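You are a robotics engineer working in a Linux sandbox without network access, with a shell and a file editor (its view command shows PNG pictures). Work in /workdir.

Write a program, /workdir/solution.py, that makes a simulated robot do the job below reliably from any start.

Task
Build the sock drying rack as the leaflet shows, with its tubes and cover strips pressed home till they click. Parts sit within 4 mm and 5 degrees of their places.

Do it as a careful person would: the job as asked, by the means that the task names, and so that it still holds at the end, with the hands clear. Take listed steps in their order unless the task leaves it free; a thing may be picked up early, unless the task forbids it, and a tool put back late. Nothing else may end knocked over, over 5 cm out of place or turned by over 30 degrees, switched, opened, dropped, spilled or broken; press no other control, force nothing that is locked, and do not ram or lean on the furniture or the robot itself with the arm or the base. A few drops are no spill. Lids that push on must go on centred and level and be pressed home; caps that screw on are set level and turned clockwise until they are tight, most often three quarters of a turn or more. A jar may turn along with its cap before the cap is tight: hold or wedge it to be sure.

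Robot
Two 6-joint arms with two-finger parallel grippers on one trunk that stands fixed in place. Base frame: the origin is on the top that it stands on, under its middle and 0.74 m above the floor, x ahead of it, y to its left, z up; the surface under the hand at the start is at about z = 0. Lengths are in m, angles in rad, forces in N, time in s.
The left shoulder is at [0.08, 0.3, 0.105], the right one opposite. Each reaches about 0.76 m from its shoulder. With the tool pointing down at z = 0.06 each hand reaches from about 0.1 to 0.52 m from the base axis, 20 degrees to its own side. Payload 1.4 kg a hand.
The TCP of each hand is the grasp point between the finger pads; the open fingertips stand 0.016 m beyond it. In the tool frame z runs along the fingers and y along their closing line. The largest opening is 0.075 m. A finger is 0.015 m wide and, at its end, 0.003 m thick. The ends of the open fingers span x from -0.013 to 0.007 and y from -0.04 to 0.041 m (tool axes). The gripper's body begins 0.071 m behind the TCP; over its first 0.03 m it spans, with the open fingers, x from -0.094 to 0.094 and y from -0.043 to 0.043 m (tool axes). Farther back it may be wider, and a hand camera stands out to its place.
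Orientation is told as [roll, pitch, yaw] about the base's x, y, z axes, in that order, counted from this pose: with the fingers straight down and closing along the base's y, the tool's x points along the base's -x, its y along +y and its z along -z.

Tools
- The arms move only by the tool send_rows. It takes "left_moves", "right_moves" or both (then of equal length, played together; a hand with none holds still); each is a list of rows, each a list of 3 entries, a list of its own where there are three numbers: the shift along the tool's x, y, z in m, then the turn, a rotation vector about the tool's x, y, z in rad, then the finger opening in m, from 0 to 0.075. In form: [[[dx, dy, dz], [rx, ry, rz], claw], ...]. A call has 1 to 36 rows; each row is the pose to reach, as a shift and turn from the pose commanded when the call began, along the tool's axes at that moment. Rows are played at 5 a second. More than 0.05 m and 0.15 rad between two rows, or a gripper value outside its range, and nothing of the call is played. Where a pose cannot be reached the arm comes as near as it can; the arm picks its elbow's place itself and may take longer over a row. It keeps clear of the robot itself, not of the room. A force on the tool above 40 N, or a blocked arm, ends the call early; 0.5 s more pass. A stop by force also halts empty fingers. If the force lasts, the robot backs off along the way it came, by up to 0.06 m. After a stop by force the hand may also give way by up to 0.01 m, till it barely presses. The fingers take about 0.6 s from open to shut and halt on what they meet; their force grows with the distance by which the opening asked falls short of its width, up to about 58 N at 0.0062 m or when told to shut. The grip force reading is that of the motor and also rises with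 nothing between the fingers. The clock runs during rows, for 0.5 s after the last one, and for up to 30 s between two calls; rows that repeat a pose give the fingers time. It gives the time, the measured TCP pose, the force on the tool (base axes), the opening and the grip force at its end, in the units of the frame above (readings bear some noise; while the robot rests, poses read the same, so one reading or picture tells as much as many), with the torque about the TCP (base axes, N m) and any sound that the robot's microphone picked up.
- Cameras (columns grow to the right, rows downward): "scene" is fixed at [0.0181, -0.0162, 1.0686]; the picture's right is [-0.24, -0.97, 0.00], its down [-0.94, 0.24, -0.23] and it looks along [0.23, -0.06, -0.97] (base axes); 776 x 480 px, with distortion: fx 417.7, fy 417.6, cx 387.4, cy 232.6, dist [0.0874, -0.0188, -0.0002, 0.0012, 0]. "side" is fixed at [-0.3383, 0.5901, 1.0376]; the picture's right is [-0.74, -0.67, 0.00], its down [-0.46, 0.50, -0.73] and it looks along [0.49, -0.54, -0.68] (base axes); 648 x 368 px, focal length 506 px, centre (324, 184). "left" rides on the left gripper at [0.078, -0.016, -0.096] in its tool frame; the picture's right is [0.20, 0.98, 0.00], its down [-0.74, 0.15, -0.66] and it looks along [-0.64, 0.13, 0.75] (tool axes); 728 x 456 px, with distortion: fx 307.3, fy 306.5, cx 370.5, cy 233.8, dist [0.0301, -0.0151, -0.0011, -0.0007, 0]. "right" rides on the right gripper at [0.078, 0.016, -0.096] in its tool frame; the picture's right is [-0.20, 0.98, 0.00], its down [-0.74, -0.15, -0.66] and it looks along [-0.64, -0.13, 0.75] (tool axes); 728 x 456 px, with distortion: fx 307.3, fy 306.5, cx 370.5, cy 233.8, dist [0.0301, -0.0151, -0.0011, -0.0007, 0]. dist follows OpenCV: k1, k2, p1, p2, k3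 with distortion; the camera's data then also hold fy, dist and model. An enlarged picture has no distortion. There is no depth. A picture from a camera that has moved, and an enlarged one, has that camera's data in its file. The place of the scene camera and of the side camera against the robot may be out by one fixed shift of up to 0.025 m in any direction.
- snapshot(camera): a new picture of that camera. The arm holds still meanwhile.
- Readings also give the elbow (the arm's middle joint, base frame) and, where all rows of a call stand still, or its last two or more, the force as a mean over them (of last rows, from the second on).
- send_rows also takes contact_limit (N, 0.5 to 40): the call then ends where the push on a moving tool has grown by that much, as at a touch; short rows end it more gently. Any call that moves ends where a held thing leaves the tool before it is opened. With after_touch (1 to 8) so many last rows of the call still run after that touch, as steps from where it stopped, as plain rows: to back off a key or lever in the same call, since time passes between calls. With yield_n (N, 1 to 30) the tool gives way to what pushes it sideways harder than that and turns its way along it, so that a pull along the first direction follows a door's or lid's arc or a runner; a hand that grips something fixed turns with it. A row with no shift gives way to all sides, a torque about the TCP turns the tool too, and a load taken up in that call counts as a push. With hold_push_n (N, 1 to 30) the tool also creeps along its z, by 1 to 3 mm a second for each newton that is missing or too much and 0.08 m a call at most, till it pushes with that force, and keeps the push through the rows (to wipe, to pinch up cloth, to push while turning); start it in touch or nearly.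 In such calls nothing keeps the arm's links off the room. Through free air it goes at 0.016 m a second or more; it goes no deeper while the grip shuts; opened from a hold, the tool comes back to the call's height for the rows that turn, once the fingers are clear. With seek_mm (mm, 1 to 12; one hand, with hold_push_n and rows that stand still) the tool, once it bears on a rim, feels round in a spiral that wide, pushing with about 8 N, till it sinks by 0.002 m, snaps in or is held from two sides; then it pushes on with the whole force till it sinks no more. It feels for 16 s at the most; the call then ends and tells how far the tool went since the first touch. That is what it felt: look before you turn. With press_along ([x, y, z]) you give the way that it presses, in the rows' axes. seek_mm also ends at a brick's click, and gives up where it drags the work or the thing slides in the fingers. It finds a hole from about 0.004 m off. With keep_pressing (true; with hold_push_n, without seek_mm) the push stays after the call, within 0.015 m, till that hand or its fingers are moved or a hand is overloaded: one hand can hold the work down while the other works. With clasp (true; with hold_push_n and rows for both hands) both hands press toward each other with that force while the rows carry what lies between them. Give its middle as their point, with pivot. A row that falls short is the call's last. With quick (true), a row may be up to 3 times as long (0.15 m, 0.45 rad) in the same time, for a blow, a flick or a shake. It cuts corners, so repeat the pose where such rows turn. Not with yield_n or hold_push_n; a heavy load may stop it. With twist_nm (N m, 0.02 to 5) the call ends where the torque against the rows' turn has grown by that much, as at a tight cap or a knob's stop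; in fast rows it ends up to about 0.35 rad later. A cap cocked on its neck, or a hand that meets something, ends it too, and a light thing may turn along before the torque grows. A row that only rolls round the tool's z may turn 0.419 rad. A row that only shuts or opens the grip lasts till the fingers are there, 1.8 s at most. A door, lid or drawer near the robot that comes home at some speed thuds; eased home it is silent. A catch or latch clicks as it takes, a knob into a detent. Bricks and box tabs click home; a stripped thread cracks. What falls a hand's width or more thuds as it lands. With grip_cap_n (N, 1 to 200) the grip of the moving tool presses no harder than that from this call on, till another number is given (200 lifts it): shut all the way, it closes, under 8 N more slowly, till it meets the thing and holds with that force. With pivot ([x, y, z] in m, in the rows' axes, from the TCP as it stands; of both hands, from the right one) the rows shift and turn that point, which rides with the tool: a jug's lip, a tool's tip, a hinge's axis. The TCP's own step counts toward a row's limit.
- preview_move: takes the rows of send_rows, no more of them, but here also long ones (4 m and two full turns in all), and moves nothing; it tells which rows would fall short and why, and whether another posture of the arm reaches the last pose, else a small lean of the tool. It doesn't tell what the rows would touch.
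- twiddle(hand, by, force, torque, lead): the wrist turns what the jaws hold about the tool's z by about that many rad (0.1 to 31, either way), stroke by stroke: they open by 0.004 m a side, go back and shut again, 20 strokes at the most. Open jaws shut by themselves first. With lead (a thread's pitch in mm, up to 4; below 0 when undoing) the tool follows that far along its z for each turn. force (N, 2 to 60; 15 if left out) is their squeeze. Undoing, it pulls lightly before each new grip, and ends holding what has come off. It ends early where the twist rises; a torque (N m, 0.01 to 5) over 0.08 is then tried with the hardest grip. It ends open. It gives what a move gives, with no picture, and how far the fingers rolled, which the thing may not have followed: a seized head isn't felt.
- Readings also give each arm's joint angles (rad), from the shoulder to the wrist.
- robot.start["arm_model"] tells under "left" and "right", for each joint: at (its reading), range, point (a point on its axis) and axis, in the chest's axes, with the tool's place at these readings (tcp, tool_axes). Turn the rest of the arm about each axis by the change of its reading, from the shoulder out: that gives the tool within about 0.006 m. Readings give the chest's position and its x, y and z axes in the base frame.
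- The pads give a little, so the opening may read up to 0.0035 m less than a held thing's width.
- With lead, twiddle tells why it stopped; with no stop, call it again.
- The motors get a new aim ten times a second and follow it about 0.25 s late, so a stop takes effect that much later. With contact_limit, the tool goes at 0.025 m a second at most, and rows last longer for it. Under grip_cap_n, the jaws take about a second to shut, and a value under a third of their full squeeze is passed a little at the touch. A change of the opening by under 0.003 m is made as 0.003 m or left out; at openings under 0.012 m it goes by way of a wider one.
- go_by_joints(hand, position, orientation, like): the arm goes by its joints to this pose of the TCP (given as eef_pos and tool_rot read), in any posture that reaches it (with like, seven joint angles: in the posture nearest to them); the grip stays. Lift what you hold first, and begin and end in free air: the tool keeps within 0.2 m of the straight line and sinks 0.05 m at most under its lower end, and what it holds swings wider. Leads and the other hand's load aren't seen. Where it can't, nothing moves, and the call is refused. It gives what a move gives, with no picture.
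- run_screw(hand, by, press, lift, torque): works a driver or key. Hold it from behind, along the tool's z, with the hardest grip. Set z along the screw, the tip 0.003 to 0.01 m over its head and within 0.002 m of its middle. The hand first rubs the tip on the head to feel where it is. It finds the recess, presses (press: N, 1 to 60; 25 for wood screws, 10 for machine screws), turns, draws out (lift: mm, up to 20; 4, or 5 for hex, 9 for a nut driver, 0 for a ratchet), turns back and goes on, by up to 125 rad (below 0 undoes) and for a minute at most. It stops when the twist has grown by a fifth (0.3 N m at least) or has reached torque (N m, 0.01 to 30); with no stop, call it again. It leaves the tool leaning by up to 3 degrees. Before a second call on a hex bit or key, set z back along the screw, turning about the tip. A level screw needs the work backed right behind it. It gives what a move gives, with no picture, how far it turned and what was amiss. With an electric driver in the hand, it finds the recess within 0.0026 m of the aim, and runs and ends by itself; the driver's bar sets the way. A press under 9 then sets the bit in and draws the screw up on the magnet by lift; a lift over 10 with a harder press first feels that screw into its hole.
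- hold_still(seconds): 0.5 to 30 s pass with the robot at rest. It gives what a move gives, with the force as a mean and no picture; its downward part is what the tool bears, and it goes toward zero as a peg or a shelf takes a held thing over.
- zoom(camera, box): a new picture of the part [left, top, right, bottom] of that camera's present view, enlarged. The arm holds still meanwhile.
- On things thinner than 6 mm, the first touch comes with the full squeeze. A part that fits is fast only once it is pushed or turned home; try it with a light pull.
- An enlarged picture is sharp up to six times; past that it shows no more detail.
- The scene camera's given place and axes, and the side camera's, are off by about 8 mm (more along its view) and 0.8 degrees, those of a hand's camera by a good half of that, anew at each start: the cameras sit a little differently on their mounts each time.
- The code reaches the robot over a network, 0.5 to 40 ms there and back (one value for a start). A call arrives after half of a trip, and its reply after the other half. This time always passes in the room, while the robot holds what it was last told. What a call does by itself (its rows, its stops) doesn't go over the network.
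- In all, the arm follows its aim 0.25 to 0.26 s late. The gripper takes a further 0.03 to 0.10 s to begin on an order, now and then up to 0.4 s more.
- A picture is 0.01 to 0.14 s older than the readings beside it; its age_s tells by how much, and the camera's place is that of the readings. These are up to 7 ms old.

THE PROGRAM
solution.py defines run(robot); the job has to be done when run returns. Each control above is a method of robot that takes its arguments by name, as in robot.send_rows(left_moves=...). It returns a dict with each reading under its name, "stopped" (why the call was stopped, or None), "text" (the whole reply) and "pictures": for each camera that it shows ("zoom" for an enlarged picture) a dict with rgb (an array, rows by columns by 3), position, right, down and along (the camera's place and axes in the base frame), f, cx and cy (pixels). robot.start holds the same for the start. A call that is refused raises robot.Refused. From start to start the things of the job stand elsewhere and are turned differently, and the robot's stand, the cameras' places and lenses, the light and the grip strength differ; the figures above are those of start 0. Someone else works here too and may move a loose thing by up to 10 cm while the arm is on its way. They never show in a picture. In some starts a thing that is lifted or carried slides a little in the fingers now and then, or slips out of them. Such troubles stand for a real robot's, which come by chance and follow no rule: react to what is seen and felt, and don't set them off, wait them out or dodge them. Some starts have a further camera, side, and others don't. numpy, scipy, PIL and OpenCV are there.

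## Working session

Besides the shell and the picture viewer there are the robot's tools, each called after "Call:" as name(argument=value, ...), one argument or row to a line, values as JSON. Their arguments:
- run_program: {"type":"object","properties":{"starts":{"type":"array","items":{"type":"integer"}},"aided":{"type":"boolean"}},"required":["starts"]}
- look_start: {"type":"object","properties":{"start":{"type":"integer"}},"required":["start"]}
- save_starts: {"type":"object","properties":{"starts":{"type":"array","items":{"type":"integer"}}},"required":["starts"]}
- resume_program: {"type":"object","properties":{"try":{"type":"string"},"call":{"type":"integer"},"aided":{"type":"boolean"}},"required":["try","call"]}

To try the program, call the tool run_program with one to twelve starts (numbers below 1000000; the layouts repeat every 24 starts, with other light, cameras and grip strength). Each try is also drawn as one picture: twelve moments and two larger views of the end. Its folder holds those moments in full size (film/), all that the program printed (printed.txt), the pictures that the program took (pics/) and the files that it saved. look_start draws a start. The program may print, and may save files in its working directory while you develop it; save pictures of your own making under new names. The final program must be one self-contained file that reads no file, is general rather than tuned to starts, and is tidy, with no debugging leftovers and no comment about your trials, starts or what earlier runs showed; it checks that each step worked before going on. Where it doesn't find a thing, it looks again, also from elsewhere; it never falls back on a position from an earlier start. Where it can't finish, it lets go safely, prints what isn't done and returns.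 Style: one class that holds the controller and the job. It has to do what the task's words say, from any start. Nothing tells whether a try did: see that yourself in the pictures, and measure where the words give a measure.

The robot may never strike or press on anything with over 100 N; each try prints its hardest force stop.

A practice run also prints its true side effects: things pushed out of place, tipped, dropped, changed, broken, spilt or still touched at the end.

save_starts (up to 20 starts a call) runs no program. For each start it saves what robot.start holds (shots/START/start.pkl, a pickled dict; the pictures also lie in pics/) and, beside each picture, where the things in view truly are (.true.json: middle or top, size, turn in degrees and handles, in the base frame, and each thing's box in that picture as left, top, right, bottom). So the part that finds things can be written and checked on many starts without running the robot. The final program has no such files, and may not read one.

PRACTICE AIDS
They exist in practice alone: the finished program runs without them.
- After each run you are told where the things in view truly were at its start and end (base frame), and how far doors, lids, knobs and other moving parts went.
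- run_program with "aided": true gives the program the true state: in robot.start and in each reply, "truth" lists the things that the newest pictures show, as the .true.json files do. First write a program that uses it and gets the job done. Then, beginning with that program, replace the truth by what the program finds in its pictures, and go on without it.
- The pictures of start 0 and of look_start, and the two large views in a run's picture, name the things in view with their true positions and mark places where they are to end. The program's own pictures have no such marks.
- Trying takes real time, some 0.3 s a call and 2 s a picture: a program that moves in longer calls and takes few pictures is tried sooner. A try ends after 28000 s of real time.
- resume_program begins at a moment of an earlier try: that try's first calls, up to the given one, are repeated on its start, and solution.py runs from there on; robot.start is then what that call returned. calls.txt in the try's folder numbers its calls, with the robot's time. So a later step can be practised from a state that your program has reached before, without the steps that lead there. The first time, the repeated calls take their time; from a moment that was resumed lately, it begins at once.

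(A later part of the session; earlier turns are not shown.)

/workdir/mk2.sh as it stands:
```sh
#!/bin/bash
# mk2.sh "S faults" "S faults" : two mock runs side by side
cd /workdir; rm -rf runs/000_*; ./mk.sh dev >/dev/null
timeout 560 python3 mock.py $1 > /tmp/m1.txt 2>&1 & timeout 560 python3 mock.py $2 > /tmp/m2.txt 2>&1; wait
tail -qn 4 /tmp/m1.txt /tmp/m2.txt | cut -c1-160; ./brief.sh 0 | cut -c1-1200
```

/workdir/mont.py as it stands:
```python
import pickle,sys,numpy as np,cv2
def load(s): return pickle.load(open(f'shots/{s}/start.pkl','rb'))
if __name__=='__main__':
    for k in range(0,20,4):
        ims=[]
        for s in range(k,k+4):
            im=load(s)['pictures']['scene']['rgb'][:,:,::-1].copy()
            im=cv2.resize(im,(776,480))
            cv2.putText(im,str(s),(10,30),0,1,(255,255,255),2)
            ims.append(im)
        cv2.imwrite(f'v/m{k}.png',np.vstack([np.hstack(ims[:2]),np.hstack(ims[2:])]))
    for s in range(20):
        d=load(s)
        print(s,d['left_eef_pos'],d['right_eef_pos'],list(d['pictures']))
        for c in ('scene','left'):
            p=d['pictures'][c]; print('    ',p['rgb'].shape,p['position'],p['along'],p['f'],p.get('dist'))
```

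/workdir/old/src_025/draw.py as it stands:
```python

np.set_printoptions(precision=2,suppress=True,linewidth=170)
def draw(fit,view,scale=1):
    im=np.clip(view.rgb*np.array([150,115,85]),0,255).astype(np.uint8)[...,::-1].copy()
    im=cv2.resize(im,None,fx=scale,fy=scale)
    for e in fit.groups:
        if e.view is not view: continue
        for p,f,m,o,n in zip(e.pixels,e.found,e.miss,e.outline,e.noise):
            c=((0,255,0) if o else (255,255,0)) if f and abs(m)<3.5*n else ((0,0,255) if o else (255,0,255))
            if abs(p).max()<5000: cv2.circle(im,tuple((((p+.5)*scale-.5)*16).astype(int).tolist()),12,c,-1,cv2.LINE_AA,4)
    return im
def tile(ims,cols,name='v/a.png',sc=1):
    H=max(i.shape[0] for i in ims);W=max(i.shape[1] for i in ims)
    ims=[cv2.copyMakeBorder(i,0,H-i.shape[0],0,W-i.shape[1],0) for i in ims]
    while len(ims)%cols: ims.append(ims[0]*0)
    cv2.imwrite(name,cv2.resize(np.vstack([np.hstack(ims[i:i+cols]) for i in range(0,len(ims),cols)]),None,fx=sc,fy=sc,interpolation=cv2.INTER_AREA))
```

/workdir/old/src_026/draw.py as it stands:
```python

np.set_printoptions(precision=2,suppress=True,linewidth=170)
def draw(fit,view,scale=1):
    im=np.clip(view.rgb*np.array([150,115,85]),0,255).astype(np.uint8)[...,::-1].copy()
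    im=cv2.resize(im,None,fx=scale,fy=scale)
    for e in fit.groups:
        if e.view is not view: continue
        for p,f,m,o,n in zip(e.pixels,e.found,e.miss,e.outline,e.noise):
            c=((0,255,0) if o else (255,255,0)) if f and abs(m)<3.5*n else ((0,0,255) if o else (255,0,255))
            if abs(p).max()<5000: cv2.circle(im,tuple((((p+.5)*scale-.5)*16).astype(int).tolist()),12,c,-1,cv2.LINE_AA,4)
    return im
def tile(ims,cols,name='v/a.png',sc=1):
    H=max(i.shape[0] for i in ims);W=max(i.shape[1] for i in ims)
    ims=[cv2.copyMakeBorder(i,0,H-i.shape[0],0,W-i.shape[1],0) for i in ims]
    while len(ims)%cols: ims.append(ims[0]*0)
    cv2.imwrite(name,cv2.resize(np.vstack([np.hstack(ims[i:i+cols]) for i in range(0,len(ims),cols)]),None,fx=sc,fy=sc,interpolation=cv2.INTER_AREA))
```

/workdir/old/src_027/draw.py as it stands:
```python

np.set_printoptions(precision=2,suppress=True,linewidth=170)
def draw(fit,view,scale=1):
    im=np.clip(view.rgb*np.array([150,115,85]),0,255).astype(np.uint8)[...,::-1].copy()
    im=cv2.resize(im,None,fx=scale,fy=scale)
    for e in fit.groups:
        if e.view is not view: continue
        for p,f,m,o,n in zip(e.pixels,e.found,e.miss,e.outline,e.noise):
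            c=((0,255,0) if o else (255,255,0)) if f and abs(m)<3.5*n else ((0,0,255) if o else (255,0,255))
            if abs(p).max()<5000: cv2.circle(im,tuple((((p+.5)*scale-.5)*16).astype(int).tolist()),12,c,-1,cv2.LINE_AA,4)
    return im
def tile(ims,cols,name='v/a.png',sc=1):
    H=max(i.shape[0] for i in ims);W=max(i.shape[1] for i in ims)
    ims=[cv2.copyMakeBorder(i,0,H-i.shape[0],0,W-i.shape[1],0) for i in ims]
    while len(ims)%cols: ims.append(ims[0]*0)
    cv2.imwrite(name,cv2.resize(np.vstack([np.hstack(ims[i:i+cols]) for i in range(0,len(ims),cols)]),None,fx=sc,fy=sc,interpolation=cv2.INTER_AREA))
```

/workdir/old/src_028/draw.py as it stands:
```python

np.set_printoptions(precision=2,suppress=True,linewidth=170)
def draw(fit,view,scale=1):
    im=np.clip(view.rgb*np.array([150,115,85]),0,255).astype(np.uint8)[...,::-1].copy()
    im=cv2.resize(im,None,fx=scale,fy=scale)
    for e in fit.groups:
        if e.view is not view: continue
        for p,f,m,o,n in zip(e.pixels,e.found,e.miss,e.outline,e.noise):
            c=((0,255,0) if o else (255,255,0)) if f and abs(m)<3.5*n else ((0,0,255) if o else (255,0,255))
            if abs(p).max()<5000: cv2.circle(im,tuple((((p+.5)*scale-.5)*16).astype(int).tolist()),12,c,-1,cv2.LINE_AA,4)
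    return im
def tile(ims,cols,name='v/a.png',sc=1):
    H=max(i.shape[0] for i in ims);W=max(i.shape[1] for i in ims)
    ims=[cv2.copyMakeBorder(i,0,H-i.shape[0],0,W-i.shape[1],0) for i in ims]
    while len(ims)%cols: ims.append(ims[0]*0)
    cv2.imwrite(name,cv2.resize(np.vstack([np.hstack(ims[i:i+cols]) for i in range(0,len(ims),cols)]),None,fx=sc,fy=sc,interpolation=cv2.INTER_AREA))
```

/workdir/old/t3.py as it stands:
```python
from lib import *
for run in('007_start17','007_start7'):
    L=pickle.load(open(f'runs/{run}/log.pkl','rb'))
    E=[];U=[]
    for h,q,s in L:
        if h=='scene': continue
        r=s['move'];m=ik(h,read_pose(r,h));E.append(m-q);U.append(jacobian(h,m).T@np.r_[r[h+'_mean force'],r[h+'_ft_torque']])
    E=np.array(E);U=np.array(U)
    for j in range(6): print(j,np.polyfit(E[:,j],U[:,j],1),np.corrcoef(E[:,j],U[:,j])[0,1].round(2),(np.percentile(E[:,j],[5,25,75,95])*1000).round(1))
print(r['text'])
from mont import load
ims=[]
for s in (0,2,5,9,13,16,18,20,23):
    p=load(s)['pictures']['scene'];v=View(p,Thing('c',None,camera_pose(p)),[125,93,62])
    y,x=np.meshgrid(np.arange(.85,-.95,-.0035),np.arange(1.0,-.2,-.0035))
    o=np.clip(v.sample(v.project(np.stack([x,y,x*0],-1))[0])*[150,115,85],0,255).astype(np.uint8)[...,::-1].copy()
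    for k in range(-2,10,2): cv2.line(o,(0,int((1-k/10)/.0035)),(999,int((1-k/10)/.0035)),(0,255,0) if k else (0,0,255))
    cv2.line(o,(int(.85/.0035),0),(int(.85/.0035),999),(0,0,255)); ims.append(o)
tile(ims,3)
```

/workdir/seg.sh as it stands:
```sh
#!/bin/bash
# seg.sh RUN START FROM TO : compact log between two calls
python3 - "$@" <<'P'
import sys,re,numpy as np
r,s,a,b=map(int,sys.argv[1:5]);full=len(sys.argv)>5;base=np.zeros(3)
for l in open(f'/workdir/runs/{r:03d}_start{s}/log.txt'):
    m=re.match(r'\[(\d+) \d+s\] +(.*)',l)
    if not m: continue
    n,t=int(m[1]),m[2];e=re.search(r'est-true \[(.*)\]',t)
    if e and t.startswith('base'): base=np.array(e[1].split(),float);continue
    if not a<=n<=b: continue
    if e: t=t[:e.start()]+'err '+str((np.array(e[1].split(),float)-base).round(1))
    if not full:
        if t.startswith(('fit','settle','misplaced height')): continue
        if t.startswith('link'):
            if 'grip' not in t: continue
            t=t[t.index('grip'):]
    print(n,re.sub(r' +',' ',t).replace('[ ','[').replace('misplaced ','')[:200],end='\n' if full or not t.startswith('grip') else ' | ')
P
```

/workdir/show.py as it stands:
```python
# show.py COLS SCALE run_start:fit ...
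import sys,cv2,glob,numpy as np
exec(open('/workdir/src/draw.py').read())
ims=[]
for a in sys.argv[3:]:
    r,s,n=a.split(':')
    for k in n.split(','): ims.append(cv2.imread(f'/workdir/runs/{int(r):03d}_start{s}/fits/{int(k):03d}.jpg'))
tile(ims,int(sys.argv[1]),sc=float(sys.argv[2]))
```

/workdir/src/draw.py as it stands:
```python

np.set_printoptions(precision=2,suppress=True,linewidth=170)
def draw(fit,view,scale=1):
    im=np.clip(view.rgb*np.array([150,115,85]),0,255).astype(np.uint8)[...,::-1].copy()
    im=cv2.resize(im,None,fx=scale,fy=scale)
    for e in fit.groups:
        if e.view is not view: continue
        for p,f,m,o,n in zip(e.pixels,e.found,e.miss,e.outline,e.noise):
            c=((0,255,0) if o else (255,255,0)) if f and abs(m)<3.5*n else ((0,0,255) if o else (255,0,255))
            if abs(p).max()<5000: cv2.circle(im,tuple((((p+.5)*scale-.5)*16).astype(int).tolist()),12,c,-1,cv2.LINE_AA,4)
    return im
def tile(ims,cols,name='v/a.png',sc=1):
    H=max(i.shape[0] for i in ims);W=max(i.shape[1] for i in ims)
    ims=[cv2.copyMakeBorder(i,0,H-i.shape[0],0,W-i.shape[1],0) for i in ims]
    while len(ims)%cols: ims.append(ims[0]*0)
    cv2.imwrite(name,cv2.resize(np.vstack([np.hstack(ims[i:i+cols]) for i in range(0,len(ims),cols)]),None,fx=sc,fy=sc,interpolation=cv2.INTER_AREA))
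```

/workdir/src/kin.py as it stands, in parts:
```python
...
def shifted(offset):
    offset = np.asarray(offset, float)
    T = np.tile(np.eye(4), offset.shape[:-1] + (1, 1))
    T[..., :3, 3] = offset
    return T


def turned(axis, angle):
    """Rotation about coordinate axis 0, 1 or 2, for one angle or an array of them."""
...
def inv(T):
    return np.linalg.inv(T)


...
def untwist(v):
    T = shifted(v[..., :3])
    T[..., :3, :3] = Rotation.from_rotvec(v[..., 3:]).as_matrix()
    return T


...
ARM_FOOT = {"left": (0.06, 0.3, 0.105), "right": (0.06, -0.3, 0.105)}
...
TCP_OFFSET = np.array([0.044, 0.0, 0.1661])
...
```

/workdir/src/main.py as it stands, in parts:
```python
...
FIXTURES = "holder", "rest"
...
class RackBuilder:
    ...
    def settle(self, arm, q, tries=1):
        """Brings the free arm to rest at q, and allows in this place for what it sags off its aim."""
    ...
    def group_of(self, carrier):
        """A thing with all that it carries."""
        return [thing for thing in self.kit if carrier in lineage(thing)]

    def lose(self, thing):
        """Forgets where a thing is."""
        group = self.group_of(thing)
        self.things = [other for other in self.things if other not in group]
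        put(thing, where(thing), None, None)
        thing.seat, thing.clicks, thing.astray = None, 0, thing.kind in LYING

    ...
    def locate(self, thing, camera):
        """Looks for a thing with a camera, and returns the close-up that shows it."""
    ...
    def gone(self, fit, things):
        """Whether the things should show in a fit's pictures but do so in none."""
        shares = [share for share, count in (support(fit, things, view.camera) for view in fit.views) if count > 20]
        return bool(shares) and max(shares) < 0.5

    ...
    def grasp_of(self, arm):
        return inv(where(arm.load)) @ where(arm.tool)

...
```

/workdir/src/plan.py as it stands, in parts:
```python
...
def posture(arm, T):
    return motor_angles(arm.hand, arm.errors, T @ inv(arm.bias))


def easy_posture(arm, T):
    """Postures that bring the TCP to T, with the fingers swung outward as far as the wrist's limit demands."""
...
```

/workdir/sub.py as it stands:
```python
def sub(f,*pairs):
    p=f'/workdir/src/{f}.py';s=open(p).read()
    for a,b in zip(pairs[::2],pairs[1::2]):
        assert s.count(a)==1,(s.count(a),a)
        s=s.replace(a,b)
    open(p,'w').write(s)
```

```bash
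cd /workdir && cat src/vision.py
```

```text
# ---------------------------------------------------------------- seeing

def ramp(x, low, high):
    return np.clip((x - low) / (high - low), 0, 1)


def table_colour(picture):
    """The colour that the wooden top has in this camera."""
    pixels = picture["rgb"][::4, ::4].reshape(-1, 3) + 1.0
    red, warm = np.log(pixels[:, 0] / pixels[:, 1]), np.log(pixels[:, 1] / pixels[:, 2])
    wooden = (red > 0.12) & (red < 0.48) & (warm > 0.2) & (warm < 0.65)
    pixels = pixels[wooden] if wooden.sum() > 50 else pixels
    return np.median(pixels[pixels[:, 1] >= np.percentile(pixels[:, 1], 40)], 0)


def likeness(rgb, colour):
    """How much pixels, given relative to the table's colour, look like a material (0 to 1)."""
    log = np.log(np.maximum(rgb, 1e-3))
    green, warm, light = log[..., 1] - log[..., 0], log[..., 1] - log[..., 2], log[..., 1]
    if colour == TEAL:
        return ramp(green + 0.5 * warm, 0.16, 0.34) * ramp(green, 0.15, 0.25)
    if colour == YELLOW:
        return ramp(warm + 0.4 * light, 0.18, 0.36) * ramp(warm, 0.05, 0.15) * ramp(green, -0.4, -0.3)
    if colour == WHITE:
        lit = ramp(light - 1.5 * warm, 0.25, 0.55) * ramp(warm, 0.02, -0.08)
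        return np.maximum(lit, 0.5 * ramp(green - warm, 0.2, 0.35) * ramp(light, -0.6, -0.3)) * ramp(green, 0.45, 0.35)
    if colour == WOOD:
        return ramp(light + 3 * green, -0.4, -0.7) * ramp(green, 0.05, -0.03) * ramp(green, -0.55, -0.4)
    if colour == DARK:
        return ramp(light, -0.3, -0.55) * ramp(green, 0.5, 0.35)
    if colour == GREY:
        return ramp(green - warm, 0.22, 0.4) * ramp(light, 0.35, 0.15)
    plain = 1 - np.maximum(likeness(rgb, TEAL), likeness(rgb, YELLOW))
    return plain * ramp(green - warm, 0.03, 0.15) * ramp(light, -1, -0.6) if colour == PALE else plain


def make_view(picture, camera):
    """A picture, prepared for fitting, with the camera (a thing) that took it."""
    rgb = cv2.GaussianBlur(picture["rgb"].astype(np.float32), (0, 0), 0.8)
    return SimpleNamespace(camera=camera, rgb=(rgb + 8) / (np.float32(camera.table) + 8),
                           size=np.array(rgb.shape[1::-1]), centre=np.array([picture["cx"], picture["cy"]]),
                           focal=np.array([picture["f"], picture.get("fy", picture["f"])]),
                           lens=np.asarray(picture.get("dist", np.zeros(5)), float))


def changes(view, former):
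    """A fixed camera's view with what differs from a former one painted grey, and the rest like the bare table."""
    changed = ramp(np.linalg.norm(np.log(view.rgb / former.rgb), axis=2, keepdims=True), 0.05, 0.3)
    return SimpleNamespace(**{**vars(view), "rgb": 1 + changed * np.float32((-0.2, 0, 0.2))})


def project(view, points):
    """Pixels and depths of world points."""
    local = apply(inv(where(view.camera)), points)
    depth = local[..., 2]
    x, y = np.moveaxis(local[..., :2], -1, 0) / np.maximum(depth, 1e-3)
    k1, k2, p1, p2, k3 = view.lens
    r2 = np.minimum(x * x + y * y, 2.5)
    gain = 1 + r2 * (k1 + r2 * (k2 + r2 * k3)) + 2 * np.clip(p1 * y + p2 * x, -0.01, 0.01)
    return np.stack([x * gain + p2 * r2, y * gain + p1 * r2], -1) * view.focal + view.centre, depth


def in_picture(view, pixels, depth):
    return (depth > 0.02) & np.all((pixels > 3) & (pixels < view.size - 4), axis=-1)


def colours_at(view, pixels):
    return cv2.remap(view.rgb, pixels.astype(np.float32), None, cv2.INTER_LINEAR, borderMode=cv2.BORDER_REPLICATE)


def cast(things, eye, targets):
    """Distance to, and colour of, what the rays from the eye through the targets meet first."""
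    rays = unit(targets - eye)
    reach, colour = np.full(len(rays), np.inf), np.full(len(rays), UNSEEN)
    for thing in things:
        T = where(thing)
        local_eye, local_rays = apply(inv(T), eye), rays @ T[:3, :3]
        for solid in thing.shape.solids:
            way = solid.centre - local_eye
            outside = way @ way - solid.radius ** 2
            near = np.flatnonzero(local_rays @ way > (np.sqrt(outside) if outside > 0 else -np.inf))
            if len(near):
                slope = local_rays[near] @ solid.planes[:, :3].T
                slope[np.abs(slope) < 1e-9] = 1e-9
                cut = -(solid.planes @ np.r_[local_eye, 1]) / slope
                entry, leave = np.where(slope < 0, cut, -np.inf).max(1), np.where(slope > 0, cut, np.inf).min(1)
                first = (entry > 0) & (entry < leave) & (entry < reach[near])
                reach[near[first]], colour[near[first]] = entry[first], solid.colour
    return reach, colour


def keep_samples(group, which):
    for name in ("points", "tangents", "across", "colours", "outline"):
        setattr(group, name, getattr(group, name)[which])
    return group


def edges_in_picture(view, thing):
    """The group of a thing's edge samples that fall into a view, in the thing's frame."""
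    rows = thing.shape.edges
    points, tangents, radii = rows[:, :3], rows[:, 3:6], rows[:, 6:7]
    eye = apply(inv(where(thing)), where(view.camera)[:3, 3])
    across = unit(np.cross(tangents, points - eye))
    toward = np.cross(tangents, across)
    lean = np.clip(np.abs(radii) / np.maximum(np.sum((eye - points) * toward, 1, keepdims=True), 1e-6), 0, 1)
    points = points + radii * np.sqrt(1 - lean ** 2) * across + np.abs(radii) * lean * toward
    group = SimpleNamespace(view=view, thing=thing, points=points, tangents=tangents, across=across,
                            colours=rows[:, 7].astype(int), outline=np.zeros(len(rows), bool))
    return keep_samples(group, in_picture(view, *project(view, apply(where(thing), points))))


def visible_edges(view, things, occluders):
    """Groups of edge samples that nothing hides; `outline` marks those that border another colour."""
    eye = where(view.camera)[:3, 3]
    groups = [g for g in (edges_in_picture(view, thing) for thing in things) if len(g.points)]
    if not groups:
        return []
    targets = []
    for g in groups:
        T = where(g.thing)
        gap = np.maximum(0.0008, 1.5 * np.linalg.norm(apply(T, g.points) - eye, axis=1) / view.focal[0])[:, None]
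        targets.append(np.stack([apply(T, g.points + k * gap * g.across) for k in (0, -1, 1)], 1))
    cuts = np.cumsum([len(t) for t in targets])[:-1]
    hits = [np.split(column.reshape(-1, 3), cuts) for column in cast(occluders, eye, np.vstack(targets).reshape(-1, 3))]
    for g, target, reach, colour in zip(groups, targets, *hits):
        ahead = np.linalg.norm(target[:, :1] - eye, axis=2) - reach
        own = colour[:, 1:] == g.colours[:, None]
        hidden = (ahead[:, 0] > 0.0015) | np.any(~own & (ahead[:, 1:] > 0.004), axis=1)
        g.outline = own[:, 0] != own[:, 1]
        g.across = np.where(own[:, :1], g.across, -g.across)
        keep_samples(g, ~hidden & own.any(1))
    return [g for g in groups if len(g.points)]


def locate_samples(g):
    """Projects a group's samples; their normals point out of the thing."""
    g.world = apply(where(g.thing), g.points)
    steps = apply(where(g.thing), g.points + 1e-4 * np.array([g.tangents, g.across]))
    g.pixels, depth = project(g.view, g.world)
    g.depth = np.maximum(depth, 0.01)
    tangent, outward = project(g.view, steps)[0] - g.pixels
    normals = unit(tangent)[:, ::-1] * [1, -1]
    g.normals = normals * np.where(np.sum(normals * outward, 1) < 0, -1, 1)[:, None]
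    g.noise = np.hypot(0.4, 0.00015 * g.view.focal[0] / g.depth)


def sample_slopes(g, free):
    """Pixels by which each sample moves along its normal per small motion of each free thing."""
    camera = where(g.view.camera)
    local = apply(inv(camera), g.world)
    slope = np.c_[g.normals, -np.sum(g.normals * local[:, :2], 1) / g.depth]
    slope = slope * (g.view.focal[0] / g.depth)[:, None] @ camera[:3, :3].T
    J = np.zeros((len(local), 6 * len(free)))
    seen, seeing = lineage(g.thing), lineage(g.view.camera)
    for i, thing in enumerate(free):
        sign = (thing in seen) - (thing in seeing)
        if sign:
            T = where(thing)
            J[:, 6 * i:6 * i + 6] = sign * np.c_[slope @ T[:3, :3], np.cross(g.world - T[:3, 3], slope) @ T[:3, :3]]
    return J


def match_samples(g, reach):
    """Finds each sample's edge in the picture, within `reach` pixels along its normal."""
    step = np.maximum(reach / 11, 0.7)[:, None]
    offsets = np.arange(-14, 15) * step
    rgb = colours_at(g.view, g.pixels[:, None] + offsets[..., None] * g.normals[:, None])
    change = np.linalg.norm(rgb[:, 2:] - rgb[:, :-2], axis=2)
    before, peak, after = change[:, 1:-3], change[:, 2:-2], change[:, 3:-1]
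    contrast = peak / (0.3 + rgb[:, 3:-3].mean(2))
    like = np.ones(offsets.shape)
    colours = np.where((g.colours == WHITE) & (g.world[:, 2] > 0.1), PALE, g.colours)  # shaded, before the leaflet
    for colour in np.unique(colours):
        like[colours == colour] = likeness(rgb[colours == colour], colour)
    inner, outer = like[:, :-6], like[:, 6:]
    distinct = ~np.isin(colours, (STEEL, PALE))[:, None]
    fitting = np.where(g.outline[:, None], inner * (1 - 0.9 * distinct * outer), np.maximum(inner, outer))
    offsets = offsets[:, 3:-3]
    score = fitting * contrast / (contrast + 0.08) * (contrast > 0.035) * (peak >= before) * (peak > after)
    score *= np.exp(-0.7 * (offsets / reach[:, None]) ** 2) * (np.abs(offsets) <= reach[:, None])
    best = np.arange(len(score)), score.argmax(1)
    bend = np.minimum(before[best] - 2 * peak[best] + after[best], -1e-6)
    g.miss = offsets[best] + np.clip(0.5 * (before[best] - after[best]) / bend, -0.5, 0.5) * step[:, 0]
    g.found = score[best] > 0.12


def fit_edges(views, things, free, occluders, rounds=9):
    """Moves the free things, within their play, till the edges of `things` match the views."""
    priors = np.array([thing.local for thing in free])
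    play = np.concatenate([thing.play for thing in free])
    for k, share in enumerate(np.r_[np.geomspace(2.5, 0.1, rounds - 2), 0, 0]):
        if k % 3 == 0 or k == rounds - 2:
            groups = [g for view in views for g in visible_edges(view, things, occluders)]
        rows = [np.zeros((0, len(play) + 1))]
        for g in groups:
            locate_samples(g)
            J = sample_slopes(g, free)
            doubt = np.minimum(share * np.linalg.norm(J * play, axis=1), 90)
            match_samples(g, np.maximum(doubt, 6 * g.noise))
            close = doubt * g.depth / g.view.focal[0] < 0.002
            noise = np.hypot(g.noise, doubt / 6) * np.where(g.outline, 1, 1.5)
            rows.append((np.c_[J, g.miss] / noise[:, None])[g.found & (g.outline | close)])
        rows = np.vstack(rows)
        J, miss = rows[:, :-1], rows[:, -1]
        drift = twist(inv(priors) @ np.array([thing.local for thing in free])).ravel()
        step = np.zeros(len(play))
        for _ in range(5):
            weight = 0.2 / (1 + ((miss - J @ step) / 2.5) ** 2) ** 2
            information = (J.T * weight) @ J + np.diag(play ** -2.0)
            step = np.linalg.solve(information, J.T @ (weight * miss) - drift / play ** 2)
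        for thing, motion in zip(free, step.reshape(-1, 6)):
            thing.local = thing.local @ untwist(motion)
    return SimpleNamespace(views=views, groups=groups, free=free, covariance=inv(information))


def support(fit, things, camera=None):
    """The share of the things' outline, or of all their edges, that the pictures bear out, and the outline's samples."""
    groups = [g for g in fit.groups if g.thing in things and (camera is None or camera is g.view.camera)]
    found, outline = np.hstack([np.zeros((2, 0), bool)] + [(g.found, g.outline) for g in groups])
    return max(hits.sum() / max(len(hits), 1) for hits in (found, found[outline])), outline.sum()


def agreement(fit, thing):
    """How many of a thing's samples lie right on an edge in the pictures, less some for the outline that is missing."""
    return sum(np.sum(g.found & (np.abs(g.miss) < 3 * g.noise)) - 0.3 * np.sum(g.outline & ~g.found)
               for g in fit.groups if g.thing is thing)


def covariance_of(fit, thing):
    i = 6 * fit.free.index(thing)
    return fit.covariance[i:i + 6, i:i + 6]


def depths_at(view, things, cell=4):
    """A function that gives the depth of the nearest of the things at and around any pixels."""
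    pixels = np.float32(np.mgrid[:view.size[0]:cell, :view.size[1]:cell].T + cell / 2)
    rays = cv2.undistortPoints(((pixels - view.centre) / view.focal).reshape(-1, 1, 2), np.eye(3), view.lens)
    rays, camera = np.c_[rays[:, 0], np.ones(len(rays))], where(view.camera)
    depth = cast(things, camera[:3, 3], apply(camera, rays))[0] / np.linalg.norm(rays, axis=1)
    depth = cv2.erode(np.minimum(depth, 9).reshape(pixels.shape[:2]), np.ones((3, 3))).T
    return lambda at: depth[tuple(np.moveaxis(np.clip(at, 0, view.size - 1).astype(int) // cell, -1, 0))]


def align(views, things, mover, occluders, step, x=0, y=0, z=0, pitch=0, yaw=0):
    """Gives `mover` that motion, out to so many millimetres and degrees, which lays the most of the things'
    outline on borders of their colour. Tells whether any was clearly better than none."""
    steps = spread(step, 0.6 * step)
    counts = np.round(spread((x, y, z), (0, pitch, yaw)) / steps)
    grid = np.stack(np.meshgrid(*[np.arange(-count, count + 1) for count in counts]), -1).reshape(-1, 6) * steps
    moves = where(mover) @ untwist(grid) @ inv(where(mover))
    lengthwise = not counts[1:].any()
    score = -2.5 * grid.any(1) - np.linalg.norm(grid / spread(20, 10), axis=1)
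    for view in views:
        ahead = depths_at(view, [thing for thing in occluders if thing not in things])
        for g in (keep_samples(g, g.outline | lengthwise) for g in visible_edges(view, things, things) if g.outline.any()):
            sides = apply(where(g.thing), np.vstack([g.points + side * steps[0] * g.across for side in (-0.8, 0.8)]))
            pixels, depth = project(view, sides @ moves[:, :3, :3].transpose(0, 2, 1) + moves[:, None, :3, 3])
            shown = in_picture(view, pixels, depth) & (depth < ahead(pixels) + 0.004)
            inner, outer = np.split(colours_at(view, pixels), 2, axis=1)
            contrast = np.sum((inner - outer) ** 2, 2) / (0.3 + (inner + outer).mean(2) / 2) ** 2
            like = np.maximum(likeness(inner, g.colours[0]), likeness(outer, g.colours[0]) * ~g.outline)
            evidence = like * contrast / (contrast + 0.02) - np.where(g.outline, 0.25, 0.1)
            idle = lengthwise & (np.abs(g.tangents @ (inv(where(g.thing)) @ where(mover))[:3, 0]) > 0.99)
            score += evidence * shown[:, :len(g.points)] @ np.where(idle, 0.2, 1)
    mover.local = mover.local @ untwist(grid[score.argmax()])
    return grid[score.argmax()].any()


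UNKNOWN = 0.3  # the likeness that a hidden spot is taken to have
MAP_STEP = 0.0025
MAP_X, MAP_Y = np.arange(-0.12, 0.8, MAP_STEP), np.arange(-1.05, 1.05, MAP_STEP)


def top_map(view, height, screens=()):
    """The picture as seen from straight above on a level plane, and which cells it shows past the screens."""
    x, y = np.meshgrid(MAP_X, MAP_Y, indexing="ij")
    pixels, depth = project(view, np.stack([x, y, np.full_like(x, height)], -1))
    return colours_at(view, pixels), in_picture(view, pixels, depth) & (depths_at(view, screens)(pixels) > depth + 0.1)


def table_like(rgb):
    return (np.abs(np.diff(np.log(rgb), axis=2)).max(2) < 0.14) & (rgb[..., 1] > 0.4)


def is_bare(view, points):
    """Whether the table shows, with nothing on it, around each of the points."""
    rgb, covered = top_map(view, 0)
    bare = cv2.erode(np.uint8(covered & table_like(rgb)), np.ones((13, 13), np.uint8))
    return bare[np.searchsorted(MAP_X, points[..., 0]), np.searchsorted(MAP_Y, points[..., 1])] > 0


def match_bars(view, screens, colour, height, length, width, rows=(0,)):
    """Yields the likeliest places (x, y, heading) for parallel bars of one colour lying level."""
    rgb, covered = top_map(view, height, screens)
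    wood = np.float32(covered & table_like(rgb))
    light = cv2.blur(wood * rgb[..., 1] + 0.02, (71, 71)) / cv2.blur(wood + 0.02, (71, 71))
    like = np.float32((likeness(rgb / light[..., None], colour) - UNKNOWN) * covered)
    half = int(np.hypot(length / 2, width / 2 + max(rows)) / MAP_STEP) + 6
    dx, dy = np.mgrid[-half:half + 1, -half:half + 1] * MAP_STEP
    best, headings = np.full(like.shape, -1, np.float32), np.zeros(like.shape)
    for heading in np.radians(np.arange(0, 180, 3.0)):
        u, v = dx * np.cos(heading) + dy * np.sin(heading), dy * np.cos(heading) - dx * np.sin(heading)
        beside = np.min([np.abs(v - row) for row in rows], 0) - width / 2
        beyond = np.abs(u) - length / 2
        out = np.maximum(beside, beyond)
        inside = ramp(out, 0.001, -0.001)
        border = ramp(out, 0.001, 0.004) * (out < 0.012) * np.where(beside < 0, 4, 1)
        score = cv2.filter2D(like, -1, np.float32(inside / inside.sum() - border / border.sum()),
                             borderType=cv2.BORDER_CONSTANT)
        headings[score > best] = heading
        best = np.maximum(best, score)
    for _ in range(12):
        i, j = np.unravel_index(best.argmax(), best.shape)
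        if best[i, j] < 0.22:
            break
        yield MAP_X[i], MAP_Y[j], headings[i, j]
        dx, dy, heading = MAP_X[:, None] - MAP_X[i], MAP_Y - MAP_Y[j], headings[i, j]
        best[(np.abs(dx * np.cos(heading) + dy * np.sin(heading)) < 0.7 * length)
             & (np.abs(dy * np.cos(heading) - dx * np.sin(heading)) < 0.8 * width + 0.006)] = -1


def match_posts(view, screens):
    """Yields the likeliest places (x, y) for a tube that stands on end."""
    score = np.mean([likeness(top_map(view, z)[0], GREY) for z in np.linspace(0.005, TUBE_LENGTH, 12)], 0)
    score = (cv2.blur(score, (5, 5)) - cv2.blur(score, (31, 31))) * top_map(view, 0, screens)[1]
    for _ in range(12):
        i, j = np.unravel_index(score.argmax(), score.shape)
        if score[i, j] < 0.45:
            break
        yield MAP_X[i], MAP_Y[j]
        score[np.hypot(MAP_X[:, None] - MAP_X[i], MAP_Y - MAP_Y[j]) < 0.04] = 0


def leaflet_pose(view, base_centre):
    """Where the leaflet stands behind the base: a wide pale patch with bare wood in front of it and beside it."""
    rgb, covered = top_map(view, 0.01)
    pale = np.float32(np.where(covered, np.maximum(likeness(rgb, GREY), likeness(rgb, WHITE)), 0.5))
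    behind, beside = np.mgrid[-24:25, -100:101] * MAP_STEP
    inside = (behind >= 0) & (np.abs(beside) < 0.215)
    around = (behind > -0.025) & ~inside
    score = cv2.filter2D(pale, -1, np.float32(inside / inside.sum() - around / around.sum()))
    score[(MAP_X[:, None] < base_centre[0] + 0.1) | (np.abs(MAP_Y - base_centre[1]) > 0.3)] = -1
    i, j = np.unravel_index(score.argmax(), score.shape)
    return shifted((MAP_X[i] - 0.015, MAP_Y[j], 0)) @ turned(2, -np.pi / 2)
```

```bash
cd /workdir && cp -r src old/src_028b && PYTHONPATH=. python3 - <<'E'
from sub import sub
sub('plan','''def easy_posture(arm, T):
    """Postures that bring the TCP to T, with the fingers swung outward as far as the wrist's limit demands."""
    T = T.copy()
    out = T[..., :3, 3] - T[..., :3, :3] @ TCP_OFFSET - ARM_FOOT[arm.hand]
    yaw = np.arctan2(out[..., 1], out[..., 0])
    for _ in range(9):
        q = posture(arm, T)
''','''def easy_posture(arm, T, pivot=(0, 0, 0)):
    """Postures that bring the tool to T, swung outward about a point of it as far as the wrist's limit demands."""
    out = T[..., :3, 3] - T[..., :3, :3] @ TCP_OFFSET - ARM_FOOT[arm.hand]
    yaw, T = np.arctan2(out[..., 1], out[..., 0]), T @ shifted(pivot)
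    for _ in range(9):
        q = posture(arm, T @ inv(shifted(pivot)))
''')
sub('main','''        path = easy_posture(arm, here @ untwist(np.outer(np.linspace(0, 1, count + 1)[1:], move)))
''','''        pivot = inv(self.grasp_of(arm))[:3, 3] if arm.load and T[2, 3] < here[2, 3] else (0, 0, 0)
        path = easy_posture(arm, here @ untwist(np.outer(np.linspace(0, 1, count + 1)[1:], move)), pivot)
''','''            self.settle(arm, posture(arm, hover @ self.grasp_of(arm)))
''','''            self.settle(arm, easy_posture(arm, hover @ self.grasp_of(arm), inv(self.grasp_of(arm))[:3, 3]))
''','''            group = [thing for thing in self.group_of(carrier) if thing.kind not in FIXTURES]
''','''            group = [thing for thing in self.group_of(carrier) if thing.kind not in FIXTURES]
            if carrier.kind in FIXTURES and self.gone(glance, group):
                self.lose(carrier)
                self.things += [] if self.locate(carrier, self.scene) else self.group_of(carrier)
''')
E
sed -n 1,30p mock.py | cut -c1-260; sed -n 85,100p mock.py | cut -c1-260
```

```text
# crude offline stand-in for the robot (logic smoke test): mock.py S [fault ...]; faults: slide:N drop:N move:N (N = pick number)
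import os,sys;os.environ['OPENBLAS_NUM_THREADS']='1'
from lib import *
from t3 import world
RGB=np.array([(35,110,105),(200,150,45),(200,185,175),(75,45,30),(35,30,28),(105,100,105),(125,115,110),(70,65,65)],np.float32)
TRUE={'base':('rack base',.017),'rail':('notched rail',.0235),'strip':('cover strip',.005),'rod':('drying rod',0),'tube':('upright tube',.08),'holder':('tube holder',.016)}
def cloud(t): return apply(where(t),t.shape.edges[:,:3]),np.abs(t.shape.edges[:,6])*np.hypot(*(t.shape.edges[:,3:6]@where(t)[:2,:3].T).T)
def bottom(t): p,r=cloud(t);return (p[:,2]-r).min()
class Mock:
    class Refused(Exception): pass
    def __init__(m,s,faults):
        m.W,m.base=world(s);m.start=load(s);m.seats=make_seats(m.base);m.faults=faults;m.picks=0;m.t=0;m.rng=np.random.default_rng(s);m.due=None
        m.arms={h:make_arm(h,m.start) for h in ARM_FOOT};m.cams={k:dict(p) for k,p in m.start['pictures'].items()}
        for a in m.arms.values(): a.aim=link_frames(a.q)[6];m.pose(a,a.q)
        for k in('scene','left','right'): m.start['pictures'][k]=m.picture(k)
        m.start['truth']=m.truth()
    def truth(m): return [dict(name=TRUE[t.kind][0],centre=apply(where(t),(0,0,TRUE[t.kind][1])).round(3),tilt=round(np.degrees(np.arccos(min(1,abs(where(t)[2,2])))))) for t in m.W if t.kind in TRUE]
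    def pose(m,a,q):
        a.q=q;F=true_frames(a.hand,a.errors,q)
        for i,l in a.links.items(): l.local=F[i]
        for s,f in zip((-1,1),a.fingers): f.local=shifted(s*a.gap/2*EY)
    def picture(m,k,box=None):
        p=dict(m.cams[k]);h,w=p['rgb'].shape[:2];p.pop('dist',0);p['fy']=p['f']
        if box: z=w/(box[2]-box[0]);p.update(f=p['f']*z,fy=p['f']*z,cx=(p['cx']-box[0])*z,cy=(p['cy']-box[1])*z)
        C=camera_pose(p) if k=='scene' else where(m.arms[k].camera);v,u=np.mgrid[:h,:w]
        rays=np.float32(np.stack([(u-p['cx'])/p['f'],(v-p['cy'])/p['f'],np.ones((h,w))],-1));im=np.tile(np.float32([150,115,80]),(h,w,1));Z=np.full((h,w),9.)
        for t in m.W+[x for a in m.arms.values() for x in[*a.links.values(),*a.fingers]]:
            T=inv(where(t))@C
            for so in t.shape.solids:
                if not hasattr(so,'v'):
                for t in m.W:
                    if t.kind in m.seats and o<HANDLING[t.kind].widths[0]<a.gap and distance_to(obstacles_of([t]),apply(where(a.tool),[[(0,0,.008)]]),0)[0]<.006:
                        a.load=t;t.seat=None;t.clicks=0;put(t,where(t),a.tool,None);t.local[1,3]-=apply(t.local,(0,0,TRUE[t.kind][1]))[1];a.gap=HANDLING[t.kind].widths[0]-.001;m.picks+=1;m.due=m.t+m.rng.uniform(2.5,5);break
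                else: a.gap=o
            if a.load and m.due and m.t>m.due:
                m.due=None;t=a.load
                if f'slide:{m.picks}' in m.faults: t.local=t.local@shifted(-.017*(UP if t.kind=='tube' else EX))
                if f'drop:{m.picks}' in m.faults: m.fall(a);a.gap=0
                if f'move:{m.picks}' in m.faults: m.base.local=shifted((.03,.02,0))@m.base.local@turned(2,.1);[put(x,where(x.seat),None,None) for x in m.W if x.seat]
        m.pose(a,a.q);m.t+=.5;return m.reply(text)
if __name__=='__main__':
    s=int(sys.argv[1]);m=Mock(s,sys.argv[2:]);code=open('solution.py').read();d=f'runs/000_start{s}';os.system(f'rm -rf {d}');os.makedirs(d);os.chdir(d)
    G={};exec(compile(code,'/workdir/solution.py','exec'),G);G['leaflet_pose']=lambda *a:m.W[-1].local;G['run'](m);print('mock',s,'seated',sum(bool(t.seat) for t in m.W),'clicks',sum(t.clicks for t in m.W))
```

```bash
cd /workdir && grep -n "def world" -A22 t3.py | cut -c1-220
```

```text
3:def world(s):
4-    T=things(s);W=[make_thing(k,np.eye(4)) for k in("body","room")]
5-    of=lambda n:[t for t in T if t['name']==n]
6-    P=lambda t,z,a=0:shifted([*t['centre'][:2],z])@turned(2,np.radians(t['yaw']+a))
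7-    base=make_thing('base',P(of('rack base')[0],0));W.append(base)
8-    for n,k,z,a in(('upright tube','tube',.005,0),('notched rail','rail',0,90),('drying rod','rod',.023,0),('cover strip','strip',0,90)):
9-        W+=[make_thing(k,P(t,z,a)) for t in of(n)]
10-    for n,k in(('upright tube','holder'),('drying rod','rest')):
11-        W.append(make_thing(k,P(dict(centre=np.mean([t['centre'] for t in of(n)],0),yaw=of(n)[0]['yaw']),0)))
12-    p=load(s)['pictures']['scene'];cam=make_thing('scene',camera_pose(p));cam.table=table_colour(p)
13-    W.append(make_thing('leaflet',leaflet_pose(make_view(p,cam),base.local[:3,3])))
14-    return W,base
15-if __name__=='__main__':
16-  for s in map(int,sys.argv[1:]):
17-    W,base=world(s);d=load(s);arms=[make_arm(h,d) for h in('left','right')];seats=make_seats(base);t0=time.time()
18-    for a,k in zip(arms,(1,-1)):
19-        a.q=np.array([k*2.2,-.3,1.2,1.3,0,0]);a.tool.local=true_frames(a.hand,a.errors,a.q)[6]
20-    print(s,end='')
21-    for kind in seats:
22-        how=HANDLING[kind];parts=[t for t in W if t.kind==kind]
23-        C=np.zeros((2,len(parts),len(parts)));PK=np.zeros((2,len(parts)));PL=PK.copy()
24-        for i,a in enumerate(arms):
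25-            pk=np.array([best_visits(a,kind,where(p),how.grasps,surroundings([t for t in W if t is not p],arms[1-i]))[0] for p in parts])
```

```bash
cd /workdir && diff -r old/src_028b src | cut -c1-170; grep -c "shift:" mock.py
```

```text
diff -r old/src_028b/main.py src/main.py
152c152,153
<         path = easy_posture(arm, here @ untwist(np.outer(np.linspace(0, 1, count + 1)[1:], move)))
---
>         pivot = inv(self.grasp_of(arm))[:3, 3] if arm.load and T[2, 3] < here[2, 3] else (0, 0, 0)
>         path = easy_posture(arm, here @ untwist(np.outer(np.linspace(0, 1, count + 1)[1:], move)), pivot)
326a328,330
>             if carrier.kind in FIXTURES and self.gone(glance, group):
>                 self.lose(carrier)
>                 self.things += [] if self.locate(carrier, self.scene) else self.group_of(carrier)
580c584
<             self.settle(arm, posture(arm, hover @ self.grasp_of(arm)))
---
>             self.settle(arm, easy_posture(arm, hover @ self.grasp_of(arm), inv(self.grasp_of(arm))[:3, 3]))
diff -r old/src_028b/plan.py src/plan.py
195,197c195,196
< def easy_posture(arm, T):
<     """Postures that bring the TCP to T, with the fingers swung outward as far as the wrist's limit demands."""
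<     T = T.copy()
---
> def easy_posture(arm, T, pivot=(0, 0, 0)):
>     """Postures that bring the tool to T, swung outward about a point of it as far as the wrist's limit demands."""
199c198
<     yaw = np.arctan2(out[..., 1], out[..., 0])
---
>     yaw, T = np.arctan2(out[..., 1], out[..., 0]), T @ shifted(pivot)
201c200
<         q = posture(arm, T)
---
>         q = posture(arm, T @ inv(shifted(pivot)))
0
```

```bash
cd /workdir && python3 - <<'E'
s=open('mock.py').read()
if 'shift:' not in s:
    a="                if f'move:{m.picks}' in m.faults:"
    new="""                if f'shift:{m.picks}' in m.faults:
                    h=[x for x in m.W if x.kind=={'tube':'holder','rod':'rest'}[t.kind]][0];M=h.local@shifted((.03,-.02,0))@turned(2,.12)@inv(h.local)
                    for x in [h]+[x for x in m.W if x.kind==t.kind and x is not t and not x.seat]: x.local=M@x.local
"""
    open('mock.py','w').write(s.replace(a,new+a))
E
./mk2.sh "7 shift:1 shift:8" "11 shift:3 shift:10"
```

```text
real 109 cpu 108 {'send_rows': (372, 5), 'snapshotscene': (19, 1), 'zoomscene': (103, 7), 'snapshotleft': (44, 4), 'snapshotright': (45, 4), 'zoomleft': (29, 3)
mock 7 seated 14 clicks 6
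the rail does not go in
the rail or its seat is not where it should be
real 146 cpu 145 {'send_rows': (472, 6), 'snapshotscene': (24, 1), 'zoomscene': (164, 10), 'snapshotleft': (19, 2), 'snapshotright': (98, 9), 'zoomleft': (76, 7
mock 11 seated 14 clicks 6
000_start11 57:r-tube*. 100:r-tube*. 141:r-tube*. <187 LOSE holder [ 462.9 -569.3   16. ]> 189:r-tube*. 232:r-rail. 273:r-rail M M M <339 the rail does not go in > M M M <405 the rail does not go in > <438 the rail or its seat is not where it should be > <449 LOSE rail [ 364.9 -444.3   28. ]> 476:r-rail. 517:l-rod. 555:l-rod. 593:r-rod. <636 LOSE rest [291.2  75.8   0. ]> 640:r-rod. 683:r-rod. 724:r-rod. 765:r-strip. P* 815:r-strip. P*
000_start7 52:r-tube*. <96 LOSE holder [ 477.9 -333.2   16. ]> 98:r-tube*. 141:r-tube*. 182:r-tube*. 223:r-rail. 262:r-rail. 302:l-rod. 341:l-rod. <378 LOSE rest [381.5 281.3  -0. ]> 380:l-rod. 418:l-rod. 457:l-rod. 496:l-rod. 533:r-strip. P* 589:l-strip. P*
```

```bash
cd /workdir && ./seg.sh 0 11 273 325 | cut -c1-200 | head -70
```

```text
273 base [0. -0.1 0. -0.1 0.1 1. ] rail [-0.1 -0.2 0. 1.1 -0.2 -2.6]
273 rail true [166. -219. 174.] tilt 0 err [0.6 -0.4 -0.3]
273 ==== PICK right rail [403.8 -770.5 23.5] grasp [40. 0. 33.] 45.0
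273 turn [0. 0. -29.2] q [-99. 101. 78. 79. -60. -74.] guard [245.8]
278 rail true [405. -771. 24.] tilt 0 err [0. 0.1 -0.5]
278 pick rail [0. 0. -0. 0. -0. -0.]
282 glide [-0.2 -0.4 -2.9 0.4 0.8 0.2] F 0 gap 0.042 trail [1.9 -0.2 2. ] [2.1 -0.4 2. ] [2.1 -0.5 1.9] [2.1 -0.5 1.9]
284 glide [0.5 -0.6 3.2 -29.8 -19.7 0. ] F 0 gap 0.019
284 ==== PLACE rail [112. 0. 150.] [388.7 -230.4 150. ]
284 turn [0. 0. 0.] q [7. 18. 147. 136. -78. -140.] guard [177.9]
288 watcher True [102.5 82.5 249.8] [-0.7 -0.6 2.4 0.4 0.5 -1.2]
291 grip [0.2 -0.1 -0.5 29.3 23.7 -1.6] | 291 ALIGN grip rail [-57. 0. 0. 0. 0. -0.]
291 grip [-1.1 -0. 0. 7. -1.9 2.8] | 291 hits 9.199999999999996
291 hits 2.8999999999999986
291 rail true [396. -226. 227.] tilt 5 err [-4.2 -63.6 0.7]
295 grip [-1. 0. 0. 6.8 -1.9 1. ] | 295 ALIGN grip rail [-6. 0. 0. 0. -0. -0.]
295 grip [-0.7 0.2 0. -0.2 0.4 5.8] | 295 hits 10.0
295 hits 14.300000000000004
295 rail true [394. -167. 201.] tilt 3 err [-3.6 -63.2 -0.1]
295 line_up rail [0.7 0.6 27.1 0.8 0.6 27.7]
296 glide [-0. 0.4 1. 2.4 -6.3 0.1] F 0 gap 0.019
297 glide [0.3 0.4 -0.3 1.5 -2.6 0.1] F 0 gap 0.019
298 press 6 [-2.8 -6. -11.1 -43.5 33.1 -10.8] F None
301 grip [-1.3 0.2 0. 7.7 -2.1 0.7] | 301 rail true [390. -174. 164.] tilt 1 err [-4.3 -62.8 3.2]
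301 insert rail [-5.7 -7. -2.7 -4.1 -7.3 -9.8]
301 !! MISS
301 draw_out rail [-5.7 -7. -2.7 -4.1 -7.3 -9.8]
302 glide [0.4 0.1 0.8 -0.3 1.4 0. ] F 0 gap 0.019
305 grip [-1.6 0.1 0. 7.2 -2. -1.6] | 305 rail true [391. -174. 191.] tilt 1 err [-4.9 -63. 4. ]
308 grip [-0.7 0.1 0. 8.5 -2.1 -2.6] | 308 ALIGN grip rail [-6. 0. 0. -0. 0. 0.]
308 grip [-0.9 0.1 0. -0.6 0.4 7.5] | 308 hits 14.699999999999996
308 hits 12.200000000000003
308 rail true [391. -174. 191.] tilt 1 err [-4.9 -62.1 3.9]
312 grip [-0.6 -0. 0. 7.4 -1.9 2.2] | 312 rail true [394. -168. 199.] tilt 3 err [-3.6 -63.1 0.5]
312 line_up rail [1.1 -0.4 25.8 0.2 -0.3 26.2]
313 glide [-0.2 -0.2 0.9 4.2 -2.8 -3.7] F 0 gap 0.019
314 glide [0.4 -0.1 -0.4 2.9 -3. 0. ] F 0 gap 0.019
315 press 6 [-2.6 -6.8 -11.7 -44.2 33.8 -11.4] F None
318 grip [-1.4 0.1 0. 7.2 -2.3 -1.5] | 318 rail true [390. -175. 163.] tilt 1 err [-4.3 -63. 3.7]
318 insert rail [-6. -8.1 -3.2 -3.8 -8.4 -10.4]
318 !! MISS
318 draw_out rail [-6. -8.1 -3.2 -3.8 -8.4 -10.4]
319 glide [0.3 0. 0.1 -0.9 3.7 0. ] F 0 gap 0.019
322 grip [-1.5 0.1 0. 8. -2.2 -0.8] | 322 rail true [391. -175. 190.] tilt 1 err [-5. -63. 3.6]
325 grip [-1.4 0.1 0. 7.7 -2.1 -1.1] | 325 ALIGN grip rail [-7. -0. -0. -0. 0. 0.]
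325 grip [-0. 0.1 -0. 0. 0.7 0.9] | 325 hits 10.300000000000004
325 hits 11.700000000000003
325 rail true [391. -175. 190.] tilt 1 err [-5. -62.8 3.6]
```

```bash
cd /workdir && grep -E "^\[(291|295) .*fit" runs/000_start11/log.txt | cut -c1-330; n=$(grep -E "^\[291 .*fit" runs/000_start11/log.txt | head -1 | sed -E 's/.*fit ([0-9]+).*/\1/'); python3 show.py 1 0.8 0:11:$n
```

```text
[291 514s]   fit 68 right: rail 0.66/99 rod 1.00/488 tube 1.00/59 | scene: base 1.00/125 holder 1.00/13 rail 0.59/153 rod 1.00/246 strip 1.00/333 tube 0.73/251 | left: base 1.00/101 holder 1.00/66 rail 0.06/148 rod 1.00/259 tube 1.00/213
[291 514s]   fit 69 right: rail 0.53/83 rod 1.00/489 tube 1.00/59 | scene: base 1.00/125 holder 1.00/13 rail 0.83/114 rod 1.00/246 strip 1.00/333 tube 0.73/251 | left: base 1.00/101 holder 1.00/66 rail 0.10/128 rod 1.00/259 tube 1.00/213
[295 519s]   fit 70 right: rail 0.54/83 rod 1.00/437 tube 1.00/19 | scene: base 1.00/124 holder 1.00/27 rail 0.80/116 rod 1.00/246 strip 1.00/337 tube 0.82/152 | left: base 1.00/101 holder 1.00/66 rail 0.10/119 rod 1.00/259 tube 1.00/213
[295 519s]   fit 71 right: rail 0.52/79 rod 1.00/437 tube 1.00/19 | scene: base 1.00/124 holder 1.00/27 rail 0.81/108 rod 1.00/246 strip 1.00/337 tube 0.80/157 | left: base 1.00/101 holder 1.00/66 rail 0.11/129 rod 1.00/259 tube 1.00/213
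```

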